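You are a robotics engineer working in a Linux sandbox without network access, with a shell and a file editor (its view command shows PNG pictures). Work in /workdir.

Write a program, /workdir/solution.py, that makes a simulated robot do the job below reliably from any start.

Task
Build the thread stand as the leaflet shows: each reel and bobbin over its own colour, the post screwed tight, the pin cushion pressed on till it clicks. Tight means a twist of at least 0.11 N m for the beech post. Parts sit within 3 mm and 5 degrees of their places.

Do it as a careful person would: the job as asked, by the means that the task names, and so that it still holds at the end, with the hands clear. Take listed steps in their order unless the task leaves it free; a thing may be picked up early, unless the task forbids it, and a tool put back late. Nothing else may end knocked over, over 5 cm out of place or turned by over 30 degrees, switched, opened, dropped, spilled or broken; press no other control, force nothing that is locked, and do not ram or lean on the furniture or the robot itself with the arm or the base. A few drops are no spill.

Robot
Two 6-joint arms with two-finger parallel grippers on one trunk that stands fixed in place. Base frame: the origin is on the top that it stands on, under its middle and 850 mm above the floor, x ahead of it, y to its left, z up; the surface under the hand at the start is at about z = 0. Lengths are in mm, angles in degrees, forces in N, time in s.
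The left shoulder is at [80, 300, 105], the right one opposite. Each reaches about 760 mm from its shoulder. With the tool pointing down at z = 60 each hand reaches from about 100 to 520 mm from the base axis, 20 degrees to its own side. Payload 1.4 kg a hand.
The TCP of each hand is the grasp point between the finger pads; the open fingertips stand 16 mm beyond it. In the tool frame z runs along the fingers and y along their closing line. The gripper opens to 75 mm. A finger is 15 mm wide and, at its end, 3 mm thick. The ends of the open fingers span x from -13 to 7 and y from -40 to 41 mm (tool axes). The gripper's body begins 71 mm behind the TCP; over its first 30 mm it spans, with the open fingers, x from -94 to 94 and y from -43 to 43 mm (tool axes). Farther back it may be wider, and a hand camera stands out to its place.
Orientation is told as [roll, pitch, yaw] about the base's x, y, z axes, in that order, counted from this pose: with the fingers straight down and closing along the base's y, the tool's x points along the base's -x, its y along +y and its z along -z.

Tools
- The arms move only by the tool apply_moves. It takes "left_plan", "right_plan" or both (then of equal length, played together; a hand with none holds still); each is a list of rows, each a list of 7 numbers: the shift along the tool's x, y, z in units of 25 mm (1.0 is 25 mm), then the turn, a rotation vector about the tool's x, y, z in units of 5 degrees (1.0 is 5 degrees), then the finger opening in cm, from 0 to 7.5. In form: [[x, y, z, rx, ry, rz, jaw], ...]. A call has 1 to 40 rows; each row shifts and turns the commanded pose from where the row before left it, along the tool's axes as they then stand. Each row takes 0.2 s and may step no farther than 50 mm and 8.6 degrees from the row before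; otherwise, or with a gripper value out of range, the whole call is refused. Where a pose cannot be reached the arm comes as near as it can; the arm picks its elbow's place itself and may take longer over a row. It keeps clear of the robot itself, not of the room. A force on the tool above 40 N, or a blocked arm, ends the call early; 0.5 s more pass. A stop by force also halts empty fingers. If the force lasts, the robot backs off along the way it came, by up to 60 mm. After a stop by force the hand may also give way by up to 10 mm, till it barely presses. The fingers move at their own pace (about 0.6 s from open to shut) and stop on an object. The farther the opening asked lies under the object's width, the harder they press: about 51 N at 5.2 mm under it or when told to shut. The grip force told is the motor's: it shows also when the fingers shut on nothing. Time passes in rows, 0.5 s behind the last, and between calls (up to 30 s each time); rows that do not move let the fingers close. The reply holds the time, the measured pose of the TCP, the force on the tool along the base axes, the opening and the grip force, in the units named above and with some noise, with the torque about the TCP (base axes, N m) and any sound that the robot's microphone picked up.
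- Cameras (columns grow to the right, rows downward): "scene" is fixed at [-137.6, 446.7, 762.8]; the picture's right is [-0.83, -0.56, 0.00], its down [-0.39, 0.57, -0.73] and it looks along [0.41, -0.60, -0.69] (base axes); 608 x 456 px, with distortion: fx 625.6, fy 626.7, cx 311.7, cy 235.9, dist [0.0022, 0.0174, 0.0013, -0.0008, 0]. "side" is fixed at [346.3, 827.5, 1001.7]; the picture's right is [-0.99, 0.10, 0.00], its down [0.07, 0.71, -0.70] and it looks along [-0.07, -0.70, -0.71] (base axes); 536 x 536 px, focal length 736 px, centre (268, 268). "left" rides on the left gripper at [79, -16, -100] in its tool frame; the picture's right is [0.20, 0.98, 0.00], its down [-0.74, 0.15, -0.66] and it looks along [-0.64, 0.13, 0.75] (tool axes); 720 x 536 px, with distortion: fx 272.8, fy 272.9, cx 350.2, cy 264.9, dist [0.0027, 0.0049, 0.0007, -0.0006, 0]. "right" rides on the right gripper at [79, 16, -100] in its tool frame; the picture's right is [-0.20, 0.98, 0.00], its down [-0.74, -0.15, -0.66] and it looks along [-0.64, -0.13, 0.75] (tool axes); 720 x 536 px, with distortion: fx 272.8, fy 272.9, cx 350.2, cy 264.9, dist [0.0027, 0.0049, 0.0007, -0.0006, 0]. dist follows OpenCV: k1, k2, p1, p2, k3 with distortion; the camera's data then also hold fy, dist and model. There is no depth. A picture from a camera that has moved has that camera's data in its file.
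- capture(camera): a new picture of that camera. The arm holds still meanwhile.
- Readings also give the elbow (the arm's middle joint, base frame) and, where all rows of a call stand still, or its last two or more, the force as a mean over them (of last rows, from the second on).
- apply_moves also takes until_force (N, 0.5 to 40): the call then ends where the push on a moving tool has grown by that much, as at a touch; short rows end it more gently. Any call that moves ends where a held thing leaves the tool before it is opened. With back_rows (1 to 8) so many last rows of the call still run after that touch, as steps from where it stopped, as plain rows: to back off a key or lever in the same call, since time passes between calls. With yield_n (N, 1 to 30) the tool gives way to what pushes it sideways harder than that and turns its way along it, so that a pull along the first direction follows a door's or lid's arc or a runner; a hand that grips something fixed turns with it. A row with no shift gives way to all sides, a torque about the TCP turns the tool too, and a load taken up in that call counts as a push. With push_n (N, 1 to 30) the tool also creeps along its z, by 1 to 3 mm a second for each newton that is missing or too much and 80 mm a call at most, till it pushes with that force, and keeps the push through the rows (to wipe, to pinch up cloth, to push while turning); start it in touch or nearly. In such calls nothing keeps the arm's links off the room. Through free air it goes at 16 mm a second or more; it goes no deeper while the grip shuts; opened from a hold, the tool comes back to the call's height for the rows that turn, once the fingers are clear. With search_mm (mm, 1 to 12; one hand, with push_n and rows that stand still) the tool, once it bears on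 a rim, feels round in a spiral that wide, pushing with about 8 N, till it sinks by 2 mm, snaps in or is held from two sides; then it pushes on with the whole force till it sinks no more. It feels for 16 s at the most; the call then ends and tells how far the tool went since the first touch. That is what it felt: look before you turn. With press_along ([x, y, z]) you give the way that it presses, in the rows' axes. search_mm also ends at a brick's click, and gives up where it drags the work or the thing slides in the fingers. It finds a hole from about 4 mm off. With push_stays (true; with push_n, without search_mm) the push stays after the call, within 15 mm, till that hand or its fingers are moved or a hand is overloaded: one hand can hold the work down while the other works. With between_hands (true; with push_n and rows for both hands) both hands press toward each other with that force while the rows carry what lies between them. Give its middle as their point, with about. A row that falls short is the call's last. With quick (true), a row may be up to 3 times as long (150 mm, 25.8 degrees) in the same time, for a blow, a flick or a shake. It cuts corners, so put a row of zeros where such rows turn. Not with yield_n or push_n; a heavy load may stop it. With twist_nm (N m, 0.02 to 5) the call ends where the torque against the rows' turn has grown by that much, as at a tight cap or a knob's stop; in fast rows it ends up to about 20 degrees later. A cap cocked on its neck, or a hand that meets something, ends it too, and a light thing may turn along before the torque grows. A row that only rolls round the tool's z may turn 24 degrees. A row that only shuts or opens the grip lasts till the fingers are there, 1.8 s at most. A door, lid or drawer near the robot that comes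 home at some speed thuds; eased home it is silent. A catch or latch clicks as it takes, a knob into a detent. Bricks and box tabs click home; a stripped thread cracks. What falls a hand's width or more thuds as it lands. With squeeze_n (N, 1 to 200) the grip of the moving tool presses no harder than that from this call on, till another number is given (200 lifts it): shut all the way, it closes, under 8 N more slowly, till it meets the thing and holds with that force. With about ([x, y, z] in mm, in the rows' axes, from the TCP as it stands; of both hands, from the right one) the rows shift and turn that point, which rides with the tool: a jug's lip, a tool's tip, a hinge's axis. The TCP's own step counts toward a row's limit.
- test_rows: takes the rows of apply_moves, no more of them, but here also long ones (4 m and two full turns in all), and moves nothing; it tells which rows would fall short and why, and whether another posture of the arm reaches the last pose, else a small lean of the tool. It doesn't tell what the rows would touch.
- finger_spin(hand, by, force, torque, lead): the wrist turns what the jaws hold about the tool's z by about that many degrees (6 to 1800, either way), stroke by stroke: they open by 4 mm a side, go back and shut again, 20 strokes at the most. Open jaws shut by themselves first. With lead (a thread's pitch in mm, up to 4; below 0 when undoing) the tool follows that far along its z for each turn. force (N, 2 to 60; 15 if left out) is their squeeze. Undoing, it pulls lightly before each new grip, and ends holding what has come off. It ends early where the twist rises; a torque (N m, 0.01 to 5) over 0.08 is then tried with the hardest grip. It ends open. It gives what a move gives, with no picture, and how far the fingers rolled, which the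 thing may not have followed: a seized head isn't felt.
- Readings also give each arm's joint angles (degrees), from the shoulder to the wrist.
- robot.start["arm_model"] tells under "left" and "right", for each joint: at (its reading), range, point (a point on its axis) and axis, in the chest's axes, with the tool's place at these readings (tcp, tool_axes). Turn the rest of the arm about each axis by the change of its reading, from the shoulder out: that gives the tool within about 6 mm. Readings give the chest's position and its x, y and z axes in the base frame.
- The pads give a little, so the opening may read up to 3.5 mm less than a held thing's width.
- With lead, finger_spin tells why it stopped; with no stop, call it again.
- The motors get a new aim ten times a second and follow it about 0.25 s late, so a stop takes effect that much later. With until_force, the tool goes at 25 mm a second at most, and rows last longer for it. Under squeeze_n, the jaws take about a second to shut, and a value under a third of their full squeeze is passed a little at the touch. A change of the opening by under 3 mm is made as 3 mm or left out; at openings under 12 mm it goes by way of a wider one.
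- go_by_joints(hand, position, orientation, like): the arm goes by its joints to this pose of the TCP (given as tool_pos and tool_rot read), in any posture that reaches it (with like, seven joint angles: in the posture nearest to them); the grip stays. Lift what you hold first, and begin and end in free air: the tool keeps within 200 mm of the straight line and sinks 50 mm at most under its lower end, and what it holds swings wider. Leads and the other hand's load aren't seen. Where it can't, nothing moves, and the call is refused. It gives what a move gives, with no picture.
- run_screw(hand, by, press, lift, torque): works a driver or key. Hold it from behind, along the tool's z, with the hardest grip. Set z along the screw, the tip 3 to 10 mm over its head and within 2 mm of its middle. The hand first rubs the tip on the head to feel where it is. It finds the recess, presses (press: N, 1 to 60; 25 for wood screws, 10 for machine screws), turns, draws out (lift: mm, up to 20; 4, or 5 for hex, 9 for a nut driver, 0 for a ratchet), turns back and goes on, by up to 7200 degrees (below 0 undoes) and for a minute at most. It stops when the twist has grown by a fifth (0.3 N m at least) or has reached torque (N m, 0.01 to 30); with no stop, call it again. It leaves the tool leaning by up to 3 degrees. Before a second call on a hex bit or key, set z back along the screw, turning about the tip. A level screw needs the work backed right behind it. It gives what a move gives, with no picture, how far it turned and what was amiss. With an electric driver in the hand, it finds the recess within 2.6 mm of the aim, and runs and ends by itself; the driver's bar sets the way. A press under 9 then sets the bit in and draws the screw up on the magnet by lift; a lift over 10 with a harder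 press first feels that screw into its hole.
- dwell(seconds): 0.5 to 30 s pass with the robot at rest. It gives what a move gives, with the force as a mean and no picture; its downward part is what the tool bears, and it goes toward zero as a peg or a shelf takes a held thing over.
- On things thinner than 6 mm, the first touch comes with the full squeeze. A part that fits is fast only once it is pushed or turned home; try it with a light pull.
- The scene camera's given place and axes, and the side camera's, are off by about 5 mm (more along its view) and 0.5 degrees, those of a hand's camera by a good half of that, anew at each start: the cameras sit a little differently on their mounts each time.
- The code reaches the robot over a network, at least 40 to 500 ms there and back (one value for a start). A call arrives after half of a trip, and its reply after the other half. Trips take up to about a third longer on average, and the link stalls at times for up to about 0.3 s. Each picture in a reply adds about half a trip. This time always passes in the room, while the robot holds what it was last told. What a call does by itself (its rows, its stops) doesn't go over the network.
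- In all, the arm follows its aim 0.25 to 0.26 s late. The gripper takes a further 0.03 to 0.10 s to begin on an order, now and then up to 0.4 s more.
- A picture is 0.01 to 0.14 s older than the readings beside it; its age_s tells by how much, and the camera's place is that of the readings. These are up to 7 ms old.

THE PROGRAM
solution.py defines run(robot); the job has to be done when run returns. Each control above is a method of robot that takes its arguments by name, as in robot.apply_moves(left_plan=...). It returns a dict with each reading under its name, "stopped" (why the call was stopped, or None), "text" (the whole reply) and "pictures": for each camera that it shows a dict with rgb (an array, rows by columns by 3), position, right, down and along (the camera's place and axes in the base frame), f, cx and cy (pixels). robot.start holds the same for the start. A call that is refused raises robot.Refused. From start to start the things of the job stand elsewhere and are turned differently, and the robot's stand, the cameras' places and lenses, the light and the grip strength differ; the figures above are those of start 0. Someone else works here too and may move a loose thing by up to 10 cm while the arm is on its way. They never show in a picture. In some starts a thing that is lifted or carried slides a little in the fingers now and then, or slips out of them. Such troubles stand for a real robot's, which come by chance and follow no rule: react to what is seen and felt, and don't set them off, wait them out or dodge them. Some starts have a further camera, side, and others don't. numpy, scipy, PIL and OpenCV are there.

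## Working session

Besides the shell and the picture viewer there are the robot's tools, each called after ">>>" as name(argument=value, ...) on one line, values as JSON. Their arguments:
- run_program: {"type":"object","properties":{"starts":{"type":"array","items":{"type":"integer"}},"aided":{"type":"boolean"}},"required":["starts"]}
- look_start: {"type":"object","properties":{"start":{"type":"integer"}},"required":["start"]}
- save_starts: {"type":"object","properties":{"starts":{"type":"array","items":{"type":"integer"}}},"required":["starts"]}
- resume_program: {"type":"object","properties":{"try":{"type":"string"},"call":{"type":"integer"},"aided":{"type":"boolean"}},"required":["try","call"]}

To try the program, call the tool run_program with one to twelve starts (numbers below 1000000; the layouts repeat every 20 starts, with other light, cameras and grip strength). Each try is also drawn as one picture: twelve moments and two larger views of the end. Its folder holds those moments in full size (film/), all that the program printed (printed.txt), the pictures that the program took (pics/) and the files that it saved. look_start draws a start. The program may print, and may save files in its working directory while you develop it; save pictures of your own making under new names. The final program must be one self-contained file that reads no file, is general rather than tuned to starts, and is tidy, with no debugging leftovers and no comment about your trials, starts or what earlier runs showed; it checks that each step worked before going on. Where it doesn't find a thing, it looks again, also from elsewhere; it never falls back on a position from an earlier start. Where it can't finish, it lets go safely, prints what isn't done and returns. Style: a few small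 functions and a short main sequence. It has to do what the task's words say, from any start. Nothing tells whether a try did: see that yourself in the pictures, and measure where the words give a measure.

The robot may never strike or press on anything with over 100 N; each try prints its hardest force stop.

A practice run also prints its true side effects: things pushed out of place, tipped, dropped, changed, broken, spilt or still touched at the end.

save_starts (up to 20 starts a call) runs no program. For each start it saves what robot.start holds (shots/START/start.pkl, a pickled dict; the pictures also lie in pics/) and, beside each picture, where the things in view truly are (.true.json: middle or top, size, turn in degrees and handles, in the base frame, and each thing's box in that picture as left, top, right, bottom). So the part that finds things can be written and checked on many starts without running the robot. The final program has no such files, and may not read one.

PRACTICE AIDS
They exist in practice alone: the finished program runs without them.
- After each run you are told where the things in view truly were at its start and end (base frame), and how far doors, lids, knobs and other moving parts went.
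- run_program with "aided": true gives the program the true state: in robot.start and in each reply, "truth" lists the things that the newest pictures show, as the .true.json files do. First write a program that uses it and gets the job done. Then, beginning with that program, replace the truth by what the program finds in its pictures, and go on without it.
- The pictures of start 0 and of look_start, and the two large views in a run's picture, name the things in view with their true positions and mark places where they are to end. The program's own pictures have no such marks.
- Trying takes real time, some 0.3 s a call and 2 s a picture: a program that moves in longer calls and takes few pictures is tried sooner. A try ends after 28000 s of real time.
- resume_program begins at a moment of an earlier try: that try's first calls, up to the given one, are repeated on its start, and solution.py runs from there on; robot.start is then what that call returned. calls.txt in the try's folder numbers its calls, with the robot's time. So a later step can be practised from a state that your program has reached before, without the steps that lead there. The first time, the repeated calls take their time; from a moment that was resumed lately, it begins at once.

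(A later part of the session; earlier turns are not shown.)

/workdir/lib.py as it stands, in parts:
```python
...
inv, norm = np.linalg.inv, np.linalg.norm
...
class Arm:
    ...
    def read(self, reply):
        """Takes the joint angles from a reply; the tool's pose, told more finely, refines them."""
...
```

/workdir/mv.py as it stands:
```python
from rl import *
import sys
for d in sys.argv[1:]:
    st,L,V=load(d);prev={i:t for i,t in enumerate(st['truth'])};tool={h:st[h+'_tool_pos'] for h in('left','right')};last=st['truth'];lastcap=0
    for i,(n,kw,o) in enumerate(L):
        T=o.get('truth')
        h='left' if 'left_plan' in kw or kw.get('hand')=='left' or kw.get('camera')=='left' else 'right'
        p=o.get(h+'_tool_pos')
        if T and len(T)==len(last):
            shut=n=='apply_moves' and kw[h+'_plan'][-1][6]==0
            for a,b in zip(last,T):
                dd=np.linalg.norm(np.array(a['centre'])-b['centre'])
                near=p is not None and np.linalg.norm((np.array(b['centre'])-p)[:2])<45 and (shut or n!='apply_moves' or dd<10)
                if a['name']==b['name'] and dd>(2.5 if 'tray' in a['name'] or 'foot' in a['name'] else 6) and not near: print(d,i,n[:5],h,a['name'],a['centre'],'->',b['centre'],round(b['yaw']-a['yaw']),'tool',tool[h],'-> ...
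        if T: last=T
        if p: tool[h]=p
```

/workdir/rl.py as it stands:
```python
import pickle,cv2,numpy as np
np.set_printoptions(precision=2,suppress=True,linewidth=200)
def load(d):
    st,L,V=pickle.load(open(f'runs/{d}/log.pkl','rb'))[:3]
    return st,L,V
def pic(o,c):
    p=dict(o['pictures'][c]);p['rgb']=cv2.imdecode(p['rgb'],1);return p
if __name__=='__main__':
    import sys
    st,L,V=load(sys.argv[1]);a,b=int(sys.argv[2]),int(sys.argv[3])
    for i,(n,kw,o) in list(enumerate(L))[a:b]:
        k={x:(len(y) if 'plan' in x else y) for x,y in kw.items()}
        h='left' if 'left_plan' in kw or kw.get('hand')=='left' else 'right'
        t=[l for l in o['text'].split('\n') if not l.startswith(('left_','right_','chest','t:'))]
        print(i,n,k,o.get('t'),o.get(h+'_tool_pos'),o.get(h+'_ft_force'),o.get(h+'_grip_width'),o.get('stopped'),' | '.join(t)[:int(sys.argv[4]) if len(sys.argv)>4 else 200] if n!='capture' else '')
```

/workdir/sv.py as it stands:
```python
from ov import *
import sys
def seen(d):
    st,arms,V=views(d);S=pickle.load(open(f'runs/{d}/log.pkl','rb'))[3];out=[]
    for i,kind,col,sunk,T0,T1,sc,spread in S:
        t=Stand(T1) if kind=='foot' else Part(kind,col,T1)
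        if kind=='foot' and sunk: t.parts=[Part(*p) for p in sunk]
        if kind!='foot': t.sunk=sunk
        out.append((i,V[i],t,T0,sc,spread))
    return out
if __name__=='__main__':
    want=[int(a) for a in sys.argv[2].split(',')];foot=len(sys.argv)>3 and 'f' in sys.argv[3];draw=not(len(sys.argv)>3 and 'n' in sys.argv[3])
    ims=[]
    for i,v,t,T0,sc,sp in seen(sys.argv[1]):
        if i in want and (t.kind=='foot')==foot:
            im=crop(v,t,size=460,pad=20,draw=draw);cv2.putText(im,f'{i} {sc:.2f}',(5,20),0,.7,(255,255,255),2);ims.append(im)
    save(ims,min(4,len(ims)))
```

View /workdir/v/m1.png

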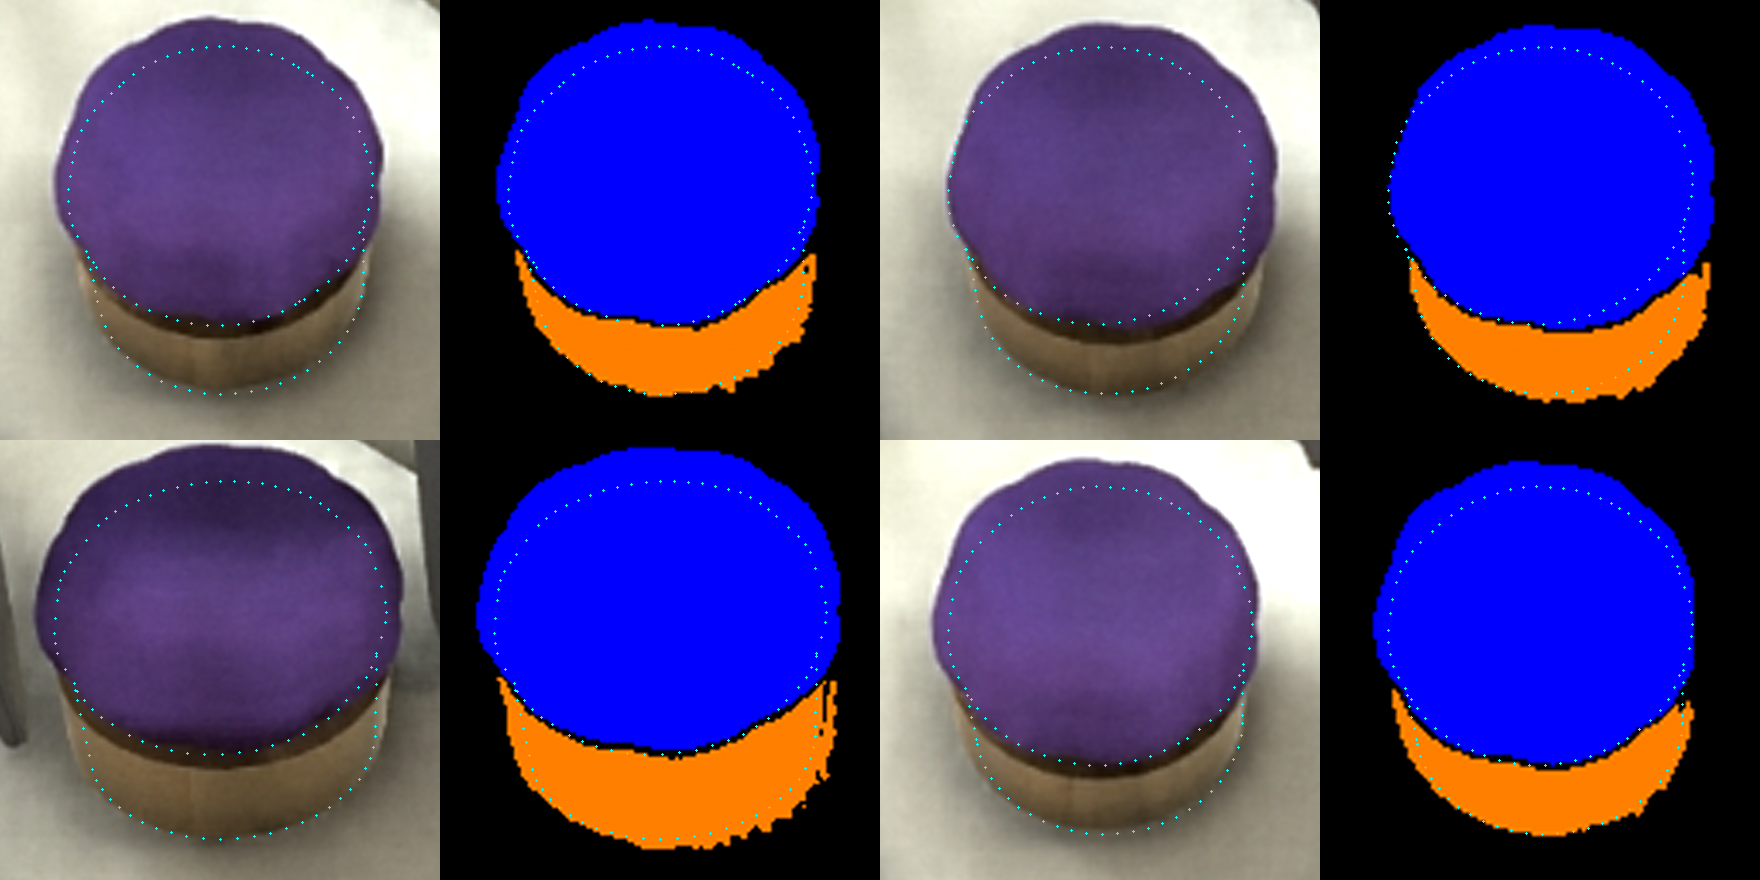

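>>> run_program(starts=[204,288], aided=true)

```text
start 204: the program ran to its end; ended at 1359 s after 695 calls; force stops 1, the hardest at 40 N; side effects: none; picture: runs/035_start204/film.png
truly, at the start (base frame, mm): stone stand foot middle [310.0, -146.0, 21.0], turned -88.0 degrees; brass spindle middle [337.0, 138.0, 53.0], turned -88.0 degrees; red cotton reel middle [335.0, -400.0, 25.0], turned -90.0 degrees; red machine bobbin middle [265.0, -350.0, 10.0], turned -90.0 degrees; brass spindle middle [338.0, 93.0, 53.0], turned -88.0 degrees; blue cotton reel middle [335.0, -298.0, 25.0], turned -90.0 degrees; blue machine bobbin middle [265.0, -452.0, 10.0], turned -90.0 degrees; brass spindle middle [340.0, 48.0, 53.0], turned -88.0 degrees; yellow cotton reel middle [335.0, -452.0, 25.0], turned -90.0 degrees; yellow machine bobbin middle [265.0, -299.0, 10.0], turned -90.0 degrees; brass spindle middle [341.0, 3.0, 53.0], turned -88.0 degrees; green cotton reel middle [335.0, -349.0, 25.0], turned -90.0 degrees; green machine bobbin middle [265.0, -401.0, 10.0], turned -90.0 degrees; beech post middle [261.0, 114.0, 58.0], turned -88.0 degrees; purple pin cushion middle [263.0, 29.0, 22.0], turned -88.0 degrees; spindle tray middle [294.0, 70.0, 13.0], turned -88.0 degrees
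truly, at the end (base frame, mm): stone stand foot middle [311.0, -146.0, 21.0], turned -88.0 degrees; brass spindle middle [261.0, -100.0, 54.0], turned -100.0 degrees; red cotton reel middle [260.0, -100.0, 57.0], turned -32.0 degrees; red machine bobbin middle [261.0, -100.0, 84.0], turned -27.0 degrees; brass spindle middle [264.0, -196.0, 54.0], turned -104.0 degrees; blue cotton reel middle [264.0, -196.0, 57.0], turned -61.0 degrees; blue machine bobbin middle [264.0, -196.0, 84.0], turned -22.0 degrees; brass spindle middle [357.0, -96.0, 54.0], turned -160.0 degrees; yellow cotton reel middle [357.0, -96.0, 57.0], turned -37.0 degrees; yellow machine bobbin middle [357.0, -96.0, 84.0], turned -41.0 degrees; brass spindle middle [361.0, -192.0, 54.0], turned -109.0 degrees; green cotton reel middle [361.0, -192.0, 57.0], turned 34.0 degrees; green machine bobbin middle [360.0, -192.0, 84.0], turned -43.0 degrees; beech post middle [311.0, -146.0, 83.0], turned -118.0 degrees; purple pin cushion middle [311.0, -146.0, 143.0], turned -104.0 degrees; reel tray middle [300.0, -375.0, 6.0], turned -90.0 degrees
green reel over the green ring: the right arm was stopped: stopped in row 4 (right hand): the force on the tool passed its limit at 40 N (the readings are from after the stop); the commanded pose is now the measured one
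The thread stand is built.
VERDICT 16 off: [] calls 695 heard [(684, 'snap')]

start 288: the program ran to its end; ended at 1146 s after 637 calls; force stops 0; side effects: none; picture: runs/035_start288/film.png
truly, at the start (base frame, mm): stone stand foot middle [297.0, -51.0, 21.0], turned -83.0 degrees; brass spindle middle [345.0, 232.0, 53.0], turned -90.0 degrees; red cotton reel middle [335.0, -300.0, 25.0], turned -90.0 degrees; red machine bobbin middle [265.0, -250.0, 10.0], turned -90.0 degrees; brass spindle middle [345.0, 187.0, 53.0], turned -90.0 degrees; blue cotton reel middle [335.0, -198.0, 25.0], turned -90.0 degrees; blue machine bobbin middle [265.0, -352.0, 10.0], turned -90.0 degrees; brass spindle middle [345.0, 143.0, 53.0], turned -90.0 degrees; yellow cotton reel middle [335.0, -352.0, 25.0], turned -90.0 degrees; yellow machine bobbin middle [265.0, -199.0, 10.0], turned -90.0 degrees; brass spindle middle [345.0, 97.0, 53.0], turned -90.0 degrees; green cotton reel middle [335.0, -249.0, 25.0], turned -90.0 degrees; green machine bobbin middle [265.0, -301.0, 10.0], turned -90.0 degrees; beech post middle [268.0, 210.0, 58.0], turned -90.0 degrees; purple pin cushion middle [268.0, 125.0, 22.0], turned -90.0 degrees; reel tray middle [300.0, -275.0, 6.0], turned -90.0 degrees
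truly, at the end (base frame, mm): stone stand foot middle [297.0, -51.0, 21.0], turned -83.0 degrees; brass spindle middle [244.0, -10.0, 54.0], turned -175.0 degrees; red cotton reel middle [243.0, -10.0, 57.0], turned -43.0 degrees; red machine bobbin middle [244.0, -10.0, 84.0], turned -47.0 degrees; brass spindle middle [255.0, -105.0, 54.0], turned -127.0 degrees; blue cotton reel middle [255.0, -105.0, 57.0], turned -64.0 degrees; blue machine bobbin middle [255.0, -105.0, 84.0], turned -23.0 degrees; brass spindle middle [339.0, 3.0, 54.0], turned -107.0 degrees; yellow cotton reel middle [339.0, 3.0, 57.0], turned -28.0 degrees; yellow machine bobbin middle [339.0, 3.0, 84.0], turned -69.0 degrees; brass spindle middle [351.0, -93.0, 54.0], turned -102.0 degrees; green cotton reel middle [350.0, -93.0, 57.0], turned -97.0 degrees; green machine bobbin middle [351.0, -93.0, 84.0], turned -52.0 degrees; beech post middle [297.0, -51.0, 83.0], turned -122.0 degrees; purple pin cushion middle [297.0, -51.0, 143.0], turned -83.0 degrees; reel tray middle [300.0, -275.0, 6.0], turned -90.0 degrees
The thread stand is built.
VERDICT 16 off: [] calls 637 heard [(626, 'snap')]
```

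```bash
cd /workdir; grep -v "see .* 0\.[0-3][0-9]* .* 0.0 \[4, 2" runs/035_start204/dev.txt | cut -c1-200 | sed -n 1,110p; python3 mv.py 035_start204 035_start288 | cut -c1-200; python3 t16.py 035_start204 | cut -c1-200
```

```text
56 misfit ['r2', 'r1', 'r2', 'r1', 'r1', 'r2', 'r1', 'r1', 'r2', 'r2', 'r4', 'l2', 'l1', 'l1', 'l1', 'l1', 'l1', 'l2', 'r1', 'r2', 'r1', 'r2', 'r1']
56 misfit ['r2', 'r1', 'r2', 'r1', 'r1', 'r2', 'r2', 'r2', 'r3', 'r2', 'r5', 'l1', 'l1', 'l1', 'l2', 'l2', 'l1', 'l3', 'r2', 'r1', 'r1', 'r3', 'r1']
56 errors [[-0.6, -0.3, -0.8, 3.7, 0.4, 1.6], [1.0, -0.3, -1.3, 1.5, -0.2, -1.6]] 14
56 == wood post right (17, 0, 0) [251. 112.   4.]
58    see wood post 0.55 141 0.5484842315550358 [5, 5, 2, 0.7, 0.7, 0.01] [ 0.1 -1.1  0.4  0.1  0.4]
87  lined [1.1 0.9 6.7] lean 1.6 err (array([ 0.3, -0.2, -0.6]), 2)
88  lowered [-0.9  0.1 -9. ] [-1.5, -1.9, 1.5]
89    see wood post 0.81 113 0.8080216010856315 [6, 2, 8, 2, 6, 0.01] [-0.9  0.4  0.4  0.2 -0.4]
98  spin (360.0, False)
104  spin (360.0, False)
110  spin (360.0, False)
116  spin (360.0, False)
122  spin (34.0, True)
128  spin (2.0, True)
130  confirmed [-0.2  0.1  0.1 -0.1  0.1] 0.81
130 == brass spindle over the green ring right (12, -12, 12) [331.  -1.   8.]
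153  lined [1.1 0.3 6.1] lean 1.6 err (array([ 1.6,  1.4, -1.7]), 2)
154  lowered [-1.1 -0.2 -2.9] [-3.2, -0.6, 5.8]
156  lowered [-0.9 -0.3  8.3] [2.5, 1.5, 1.6]
160  lined [2.1 0.7 7.6] lean 1.5 err (array([-1.3,  0.4, -1.1]), 2)
161  lowered [-0.4 -0.3 -9.6] [-2.4, -0.7, -0.8]
162    see brass spindle 0.51 46 0.5070760663195442 [0.1, 0.5, 3, 0.3, 0.05, 0.01] [-0.   0.   0.3 -0.   0. ]
165  lowered [ -0.5   0.5 -18.3] [-1.7, -0.4, 3.0]
168  confirmed [-0.6  0.3  0.2 -0.2  0.4] 0.88
168 == brass spindle over the yellow ring right (12, -12, -60) [330.  44.   8.]
196  lined [1.2 0.9 6. ] lean 1.2 err (array([2.6, 0.9, 0.9]), 1)
197  lowered [-0.5 -0.1 -2.9] [-2.7, -1.7, 3.6]
199  lowered [2.2 1.8 8.1] [1.5, 0.1, -1.1]
202  lined [1.1 0.9 7. ] lean 0.8 err (array([0.5, 1.2, 1.5]), 1)
203  lowered [-0.5 -0.1 -9.5] [-1.8, -0.8, -0.6]
207  lowered [  0.1   0.4 -17.9] [-1.5, -1.5, 2.6]
210  confirmed [-0.2  0.4 -1.  -0.5 -0.7] 0.73
210 == brass spindle over the blue ring right (22, -12, 0) [330.  90.   8.]
245  lined [1.7 1.  6.5] lean 2.2 err (array([ 0.7, -0.4, -0.7]), 2)
246  lowered [-0.3  0.5 -2.2] [-2.5, -1.6, 8.8]
248  lowered [1.8 1.1 9.1] [0.6, 1.9, 0.9]
253  lined [2.4 1.4 8. ] lean 1.6 err (array([-0.3, -0.2, -0.8]), 1)
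254  lowered [ -0.3  -0.  -11.2] [-0.3, -0.5, 0.5]
258  lowered [  0.6  -0.1 -18.7] [-2.5, -2.2, 5.6]
261  confirmed [-0.5 -0.1 -0.4 -0.4  0.7] 0.81
261 == brass spindle over the red ring right (28, 0, 0) [329. 135.   8.]
305  lined [1.1 1.1 6.6] lean 1.2 err (array([ 3.9, -0.1,  0.4]), 1)
306  lowered [-0.5  0.3 -3.3] [-3.1, -2.4, 6.0]
308  lowered [0.1 0.7 8.4] [1.3, 1.1, -0.8]
318  lined [1.2 1.4 7. ] lean 1.3 err (array([0.9, 0.1, 0.4]), 1)
319  lowered [ 3.5  5.2 -4.1] [-0.7, -0.3, 0.4]
320    see brass spindle 0.93 63 0.9258329562928644 [6, 2, 8, 2, 6, 0.01] [-4.  -0.3  2.7 -1.2  0.7]
323  lowered [  1.8   1.8 -18.8] [-0.6, -0.1, 2.7]
326  confirmed [ 0.1  0.3 -0.3 -0.   0.3] 0.8
326 == green reel over the green ring right (22, -48, 36) [ 318. -354.    4.]
341    see green reel 0.51 181 0.5135057002654663 [4, 2, 4, 2, 1, 0.01] [ 0.4 -0.2 -0.2 -0.2 -0.3]
341    see green reel 0.47 177 0.0 [4, 2, 4, 2, 1, 0.01] [-0.  0.  0.  0.  0.]
346    see green reel 0.54 181 0.5447946044146956 [0.1, 0.5, 3, 0.3, 0.05, 0.01] [-0. -0. -0. -0. -0.]
349    see green reel 0.54 179 0.5375815669467539 [0.1, 0.5, 3, 0.3, 0.05, 0.01] [ 0.  0.  0. -0.  0.]
349  lined [-1.1 -0.6  8.2] lean 2.3 err (array([-1.5,  0.8, -1.1]), 2)
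350  lowered [ -1.7  -0.7 -11.3] [-1.2, -0.6, 0.0]
351    see green reel 0.54 179 0.5386901752360354 [0.1, 0.5, 3, 0.3, 0.05, 0.01] [-0. -0. -0. -0.  0.]
354 FAILED the right arm was stopped: stopped in row 4 (right hand): the force on the tool passed its limit at 40 N (the readings are from after the stop); the commanded pose is now the measured one [
380  looked round [ 297. -149.   28.] [('green reel', [348.0, -197.0, 36.0]), ('yellow reel', [316.0, -457.0, 4.0]), ('blue reel', [319.0, -303.0, 4.0]), ('red reel', [317.0, -405.0, 4.0]), ('green bo
380 == green reel over the green ring right (22, 36, 36) [ 348. -197.   36.]
383    see green reel 0.49 193 0.4853860315112797 [5, 5, 2, 0.7, 0.7, 0.01] [-2.2  1.5  0.3  0.  -0.2]
395    see green reel 0.5 194 0.49938421099974406 [2, 2, 3, 2, 2, 0.01] [ 1.4 -0.5  0.7  0.  -0.7]
395  confirmed [ 1.4 -0.5  0.7  0.  -0.7] 0.5
395 == yellow reel over the yellow ring right (6, -12, -24) [ 316. -457.    4.]
419  lined [-0.6  0.2  7.6] lean 1.3 err (array([0.8, 1.6, 0.5]), 1)
420  lowered [-1.  -0.1 -9.5] [-2.2, 0.3, 0.5]
424  lowered [ -0.9  -1.  -63. ] [-1.8, -1.0, 2.6]
427  confirmed [ 0.2 -0.3  1.2  0.3 -1.4] 0.71
427 == blue reel over the blue ring right (22, 0, 0) [ 319. -303.    4.]
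430    see blue reel 0.47 208 0.47101747674701755 [5, 5, 2, 0.7, 0.7, 0.01] [-1.  -0.8  0.5 -0.2 -0.3]
443    see blue reel 0.4 184 0.0 [4, 2, 4, 2, 1, 0.01] [ 0.  0.  0. -0.  0.]
451  lined [-0.3 -0.5  7.6] lean 2.1 err (array([-0.5, -0.6,  0.1]), 2)
452  lowered [ -1.5  -0.6 -11.9] [-0.6, 0.4, 0.1]
456  lowered [ -0.9  -0.5 -62.3] [-3.0, -2.2, 6.2]
459  confirmed [-0.9 -0.7  1.3 -0.1 -0.7] 0.56
459 == red reel over the red ring right (22, 0, -12) [ 317. -405.    4.]
483  lined [ 0.3 -0.7  7.9] lean 1.4 err (array([ 1.5,  0.1, -0. ]), 2)
484  lowered [ -1.   -0.8 -11.6] [-1.6, -1.2, -1.0]
488  lowered [ -0.4  -0.8 -62.3] [-1.2, -1.8, 4.6]
491  confirmed [-0.1 -0.9  0.6  0.3 -0.1] 0.62
491 == green bobbin over the green ring right (12, 0, 0) [ 247. -404.    4.]
506    see green bobbin 0.49 72 0.49135398281036125 [4, 2, 4, 2, 1, 0.01] [ 0.4 -0.1 -0.5  0.   0.1]
506    see foot 0.47 556 0.469361128162486 [3, 3, 2, 1, 1, 1] [ 0.3 -0.6 -0.4 -0.   0.4]
512    see green bobbin 0.49 69 0.49032394567498694 [0.1, 0.5, 3, 0.3, 0.05, 0.01] [0. 0. 0. 0. 0.]
512    see foot 0.5 502 0.4979957050428164 [3, 3, 2, 1, 1, 1] [-0.   0.1  0.5  0.  -0.1]
512  lined [ 0.3 -0.   5.9] lean 1.2 err (array([-0.5,  1.2, -1.9]), 2)
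513  lowered [ 1.5  0.3 -5.6] [-3.3, -0.8, 3.2]
523  pressed None [  0.3   0.1 -21.1] [0.7, 0.8, 4.4] [(126.8, 1.0), (126.8, 1.0), (126.8, 0.7), (126.7, 0.1), (114.6, 3.2), (114.7, 7.0), (110.4, 8.5), (108.0, 8.6), (104.6, 8.9), (100.1, 8.6), (97.7
524    see green bobbin 0.67 45 0.665663805935118 [6, 2, 8, 2, 6, 0.01] [ 0.5  0.1 -0.5  0.1  1.9]
524    see foot 0.51 472 0.5130785301482338 [3, 3, 2, 1, 1, 1] [ 0.   0.5 -0.9  0.2  0.1]
527    see foot 0.52 521 0.5153542787764138 [3, 3, 2, 1, 1, 1] [ 0.3 -0.1 -0.6 -0.1  0. ]
527  confirmed [ 0.2 -0.1  0.5  0.1  0.4] 0.65
527 == yellow bobbin over the yellow ring right (12, -12, 0) [ 248. -302.    4.]
542    see yellow bobbin 0.68 72 0.6768943683140809 [6, 2, 8, 2, 6, 0.01] [-1.   0.1  0.8  0.   2.6]
542    see foot 0.53 719 0.5305529252014736 [3, 3, 2, 1, 1, 1] [-0.4 -1.4  2.3 -0.4 -0.2]
550    see foot 0.53 702 0.526452640038753 [3, 3, 2, 1, 1, 1] [ 0.2  0.9 -0.7 -0.1 -0.4]
553    see foot 0.52 703 0.5189139194375225 [3, 3, 2, 1, 1, 1] [ 0.2 -0.1 -0.1 -0.  -0.2]
553  lined [-0.6  0.1  6.8] lean 0.7 err (array([-0.8,  1.6, -0.3]), 4)
554  lowered [-0.6  0.8 -4.4] [-2.1, -0.6, 3.3]
565  pressed None [ -0.1  -0.4 -20. ] [-0.8, 0.5, 3.0] [(126.8, 0.6), (126.8, -0.2), (115.0, 3.3), (114.4, 6.5), (113.4, 7.0), (112.7, 8.4), (106.7, 8.2), (100.7, 7.1), (98.6, 10.7), (98.2, 13.2), (97
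566    see foot 0.55 733 0.5496919342984615 [3, 3, 2, 1, 1, 1] [-0.3  0.5 -0.   0.2  0.4]
569    see foot 0.51 682 0.5090728232136765 [3, 3, 2, 1, 1, 1] [ 0.3  0.2  0.3  0.  -0.2]
569  confirmed [ 0.6 -0.6  0.4  0.7 -0.1] 0.68
569 == blue bobbin over the blue ring right (12, 0, 0) [ 247. -456.    4.]
589  lined [0.5 0.5 8.2] lean 2.4 err (array([ 1. , -1.1,  0.2]), 4)
590  lowered [ 0.9  1.2 -4.5] [-1.7, -1.6, 6.6]
602  pressed None [  0.1   0.2 -19.9] [-0.3, 0.4, 4.3] [(128.4, 0.5), (128.4, 0.5), (114.5, 6.6), (115.5, 8.9), (113.0, 10.7), (110.5, 10.6), (108.0, 10.8), (105.5, 10.4), (103.2, 11.1), (100.3, 10.9)
606  confirmed [ 0.1 -0.1  1.4  0.2  0.7] 0.71
606 == red bobbin over the red ring right (12, 0, 0) [ 248. -353.    4.]
626  lined [-0.7  0.4  8.4] lean 2.0 err (array([2.6, 0. , 0.8]), 3)
035_start204 224 after grip + 3 brass spindle dz -3.7 tool dz 113 tilt 0 8 w 4.6 
035_start204 225 after grip + 4 brass spindle dz 4.0 tool dz -102 tilt 8 0 w 4.6 
035_start204 319 after grip + 45 brass spindle dz 2.0 tool dz -12 tilt 1 8 w 4.1 
035_start204 354 after grip + 18 green cotton reel dz 1.8 tool dz -7 tilt 1 1 w 27.8 stopped in row 4 (right hand): the force on the tool passed its limit 
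035_start204 holds 15
```

```bash
cd /workdir && python3 rl.py 035_start204 346 360 150 | grep -v go_by | cut -c1-260; cat tl.py; python3 tl.py 035_start204 348 358 "green cotton" | cut -c1-200; python3 sv.py 035_start204 349,351,383,395
```

```text
346 capture {'camera': 'right'} None None None None None 
347 apply_moves {'right_plan': 2} 757.7 [360.2, -184.8, 149.6] [1.6, 0.0, 0.8] 27.8 None right joints allow a turn about the tool's z of: [160.0, -80.0]
349 capture {'camera': 'right'} None None None None None 
350 apply_moves {'right_plan': 7} 762.4 [361.7, -183.8, 128.2] [-1.2, -0.6, 0.0] 27.8 None right joints allow a turn about the tool's z of: [160.0, -80.0]
351 capture {'camera': 'right'} None None None None None 
353 apply_moves {'right_plan': 5} 766.7 [361.1, -184.9, 85.1] [2.4, 1.4, 1.0] 27.8 None right joints allow a turn about the tool's z of: [160.0, -80.0]
354 apply_moves {'right_plan': 4} 768.4 [363.5, -185.3, 78.3] [0.3, -0.2, 1.4] 27.8 stopped in row 4 (right hand): the force on the tool passed its limit at 40 N (the readings are from after the stop); the commanded pose is now the measured one right joints al
357 apply_moves {'right_plan': 2} 772.3 [363.5, -185.2, 78.3] [0.0, -0.5, 0.3] 47.0 None right joints allow a turn about the tool's z of: [160.0, -80.0] | stops so far: 1, the hardest at 40 N
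358 apply_moves {'right_plan': 4} 774.0 [363.2, -185.7, 106.9] [0.0, 0.7, -2.0] 47.0 None right joints allow a turn about the tool's z of: [160.0, -80.0] | stops so far: 1, the hardest at 40 N
359 apply_moves {'right_plan': 4} 775.9 [363.4, -185.3, 154.0] [-1.5, -0.4, -2.4] 47.0 None right joints allow a turn about the tool's z of: [160.0, -80.0] | stops so far: 1, the hardest at 40 N
from rl import *
import sys
st,L,V=load(sys.argv[1]);a,b=int(sys.argv[2]),int(sys.argv[3]);words=sys.argv[4].split(',')
for i,(n,kw,o) in list(enumerate(L))[a:b]:
    h='left' if 'left_plan' in kw or kw.get('hand')=='left' or kw.get('camera')=='left' else 'right'
    T=[(t['centre'],t['tilt']) for t in o.get('truth') or [] if any(w in t['name'] for w in words) and 'tray' not in t['name']]
    print(i,n[:5],len(kw.get(h+'_plan',[])),o.get(h+'_tool_pos'),o.get(h+'_tool_rot'),o.get(h+'_ft_force'),o.get(h+'_grip_width'),*[str([int(x) for x in c])+str(t) for c,t in T],o.get('heard',''),(o.get('stopped') or '')[:30])
348 go_by 0 [360.0, -184.6, 149.1] [-5.0, -25.3, 60.3] [0.9, -0.1, -0.5] 27.8 [358, -192, 127]2  
349 captu 0 None None None None [358, -192, 127]2  
350 apply 7 [361.7, -183.8, 128.2] [-2.3, -22.5, 59.2] [-1.2, -0.6, 0.0] 27.8 [359, -192, 107]2  
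351 captu 0 None None None None [359, -192, 107]2  
352 go_by 0 [361.8, -183.9, 128.5] [-2.4, -22.5, 59.2] [0.0, 0.9, 0.0] 27.8 [359, -192, 107]2  
353 apply 5 [361.1, -184.9, 85.1] [-4.1, -24.6, 60.0] [2.4, 1.4, 1.0] 27.8 [359, -191, 62]1  
354 apply 4 [363.5, -185.3, 78.3] [-4.0, -23.8, 60.0] [0.3, -0.2, 1.4] 27.8 [361, -193, 57]1  stopped in row 4 (right hand):
355 go_by 0 [363.6, -185.3, 78.3] [-4.0, -23.8, 60.0] [-0.2, -0.1, 0.8] 27.8 [361, -193, 57]1  
356 go_by 0 [273.1, 404.6, 198.9] [-0.4, -15.5, 28.4] [-1.1, -0.7, -0.5] 75.1 [361, -193, 57]1  
357 apply 2 [363.5, -185.2, 78.3] [-4.0, -23.8, 60.0] [0.0, -0.5, 0.3] 47.0 [361, -193, 57]0  
```

```bash
cd /workdir && cat > t23.py <<'P'
# estimated depth after the first lowering against the true depth
import re,glob,sys,pickle,numpy as np
ENT={'post':83+12.1,'spindle':54+18,'reel':57+62.4,'bobbin':84+20.4,'cushion':143+11.4}
rows=[]
for d in sorted(glob.glob('runs/029*')+glob.glob('runs/030*')+glob.glob('runs/031*')+glob.glob('runs/035*')):
    L=pickle.load(open(d+'/log.pkl','rb'))[1];lines=open(d+'/dev.txt').read().split('\n');kind=None
    for a,b in zip(lines,lines[1:]):
        m=re.search(r'== \w+ (\w+)',a)
        if m: kind=m[1]
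        if ' lined ' in a and ' lowered ' in b:
            i=int(b.split()[0]);off=np.array(re.search(r'\[(.*?)\]',b)[1].split(),float);F=eval(re.findall(r'\[.*?\]',b)[1])
            T=L[i][2]['truth'];h='left' if 'left_plan' in L[i][1] else 'right';p=np.array(L[i][2][h+'_tool_pos'])
            c=[t for t in T if kind in t['name'] and 'tray' not in t['name']]
            if not c: continue
            t=min(c,key=lambda t:np.linalg.norm(np.array(t['centre'][:2])-p[:2]))
            rows.append((kind,d[5:],i,off,t['centre'][2]-ENT[kind],t['tilt'],F[2]))
pickle.dump(rows,open('/tmp/depth.pkl','wb'))
for k in ENT:
    R=[r for r in rows if r[0]==k]
    print(k,len(R))
    print('  true>-2.5:',sorted(round(r[3][2],1).item() for r in R if r[4]>-2.5))
    print('  true in (-7,-2.5]:',sorted((round(r[3][2],1).item(),round(r[4])) for r in R if -7<r[4]<=-2.5))
    e=sorted(round(r[3][2],1).item() for r in R if r[4]<=-7);print('  true<=-7:',len(e),e[-12:])
P
python3 t23.py
```

```text
post 34
  true>-2.5: []
  true in (-7,-2.5]: []
  true<=-7: 34 [-8.3, -8.2, -8.2, -8.2, -8.2, -8.2, -8.1, -8.1, -8.1, -7.7, -7.4, -6.8]
spindle 152
  true>-2.5: [-3.4, -3.3, -2.9, -2.9, -2.9, -2.8, -2.8, -2.8, -2.8, -2.7, -2.5, -2.4, -2.2, -2.1, -2.1, -2.0, -1.5, -1.4, 0.9, 1.1]
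  true in (-7,-2.5]: [(-7.6, -6), (-7.3, -6), (-7.3, -6), (-6.2, -6), (-4.1, -3)]
  true<=-7: 127 [-7.2, -7.2, -7.0, -6.9, -6.9, -6.7, -6.6, -6.6, -2.6, -1.8, -1.5, 0.9]
reel 137
  true>-2.5: [-2.7, -1.9, -1.5, -1.2, -1.0, -0.8, -0.6, -0.6, -0.5]
  true in (-7,-2.5]: [(-6.5, -6), (-5.0, -4)]
  true<=-7: 126 [-8.4, -8.3, -8.3, -8.3, -8.3, -8.3, -8.1, -8.1, -8.0, -8.0, -7.4, -7.2]
bobbin 133
  true>-2.5: [-2.7, -2.5, -2.5, -2.2, 0.3, 2.2]
  true in (-7,-2.5]: [(-6.7, -6), (-6.1, -5), (-6.0, -6), (-5.8, -6), (-5.7, -6), (-5.6, -4), (-5.4, -4), (-5.3, -5), (-5.3, -3), (-5.2, -4), (-5.2, -3), (-5.1, -5), (-5.1, -4), (-5.1, -4), (-5.1, -3), (-5.0, -4), (-4.9, -4), (-4.9, -3), (-4.8, -3), (-4.8, -3), (-4.8, -3), (-4.7, -4), (-4.7, -3), (-4.7, -3), (-4.7, -3), (-4.7, -3), (-4.7, -3), (-4.6, -3), (-4.6, -3), (-4.5, -4), (-4.5, -4), (-4.5, -3), (-4.5, -3), (-4.5, -3), (-4.4, -4), (-4.4, -4), (-4.4, -4), (-4.4, -4), (-4.4, -3), (-4.4, -3), (-4.4, -3), (-4.4, -3), (-4.3, -3), (-4.3, -3), (-4.3, -3), (-4.2, -4), (-4.2, -4), (-4.2, -3), (-4.2, -3), (-4.2, -3), (-4.2, -3), (-4.2, -3), (-4.2, -3), (-4.2, -3), (-4.2, -3), (-4.2, -3), (-4.2, -3), (-4.2, -3), (-4.2, -3), (-4.1, -4), (-4.1, -4), (-4.1, -4), (-4.1, -4), (-4.1, -3), (-4.1, -3), (-4.1, -3), (-4.1, -3), (-4.0, -4), (-4.0, -3), (-4.0, -3), (-3.9, -5), (-3.9, -4), (-3.9, -3), (-3.9, -3), (-3.9, -3), (-3.9, -3), (-3.9, -3), (-3.9, -3), (-3.8, -4), (-3.8, -3), (-3.8, -3), (-3.7, -3), (-3.6, -4), (-3.6, -4), (-3.6, -3), (-3.6, -3), (-3.6, -3), (-3.6, -3), (-3.5, -3), (-3.5, -3), (-3.5, -3), (-3.5, -3), (-3.5, -3), (-3.4, -4), (-3.4, -3), (-3.3, -3), (-3.3, -3), (-3.3, -3), (-3.3, -3), (-3.3, -3), (-3.2, -3), (-3.2, -3), (-3.2, -3), (-3.2, -3), (-3.1, -3), (-3.1, -3), (-3.1, -3), (-3.1, -3), (-3.0, -4), (-3.0, -3), (-2.8, -3), (-2.8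, -3), (-2.7, -3), (-2.7, -3), (-2.7, -3), (-2.6, -3), (-2.4, -3), (-2.4, -3), (-2.3, -3), (-2.1, -3), (-2.0, -3), (-1.5, -3)]
  true<=-7: 5 [-10.8, -8.0, -7.7, -7.0, -6.6]
cushion 31
  true>-2.5: []
  true in (-7,-2.5]: [(-8.4, -6), (-8.3, -6)]
  true<=-7: 29 [-10.4, -10.4, -10.3, -10.1, -10.1, -9.9, -9.9, -9.6, -9.1, -8.7, -8.7, -8.2]
```

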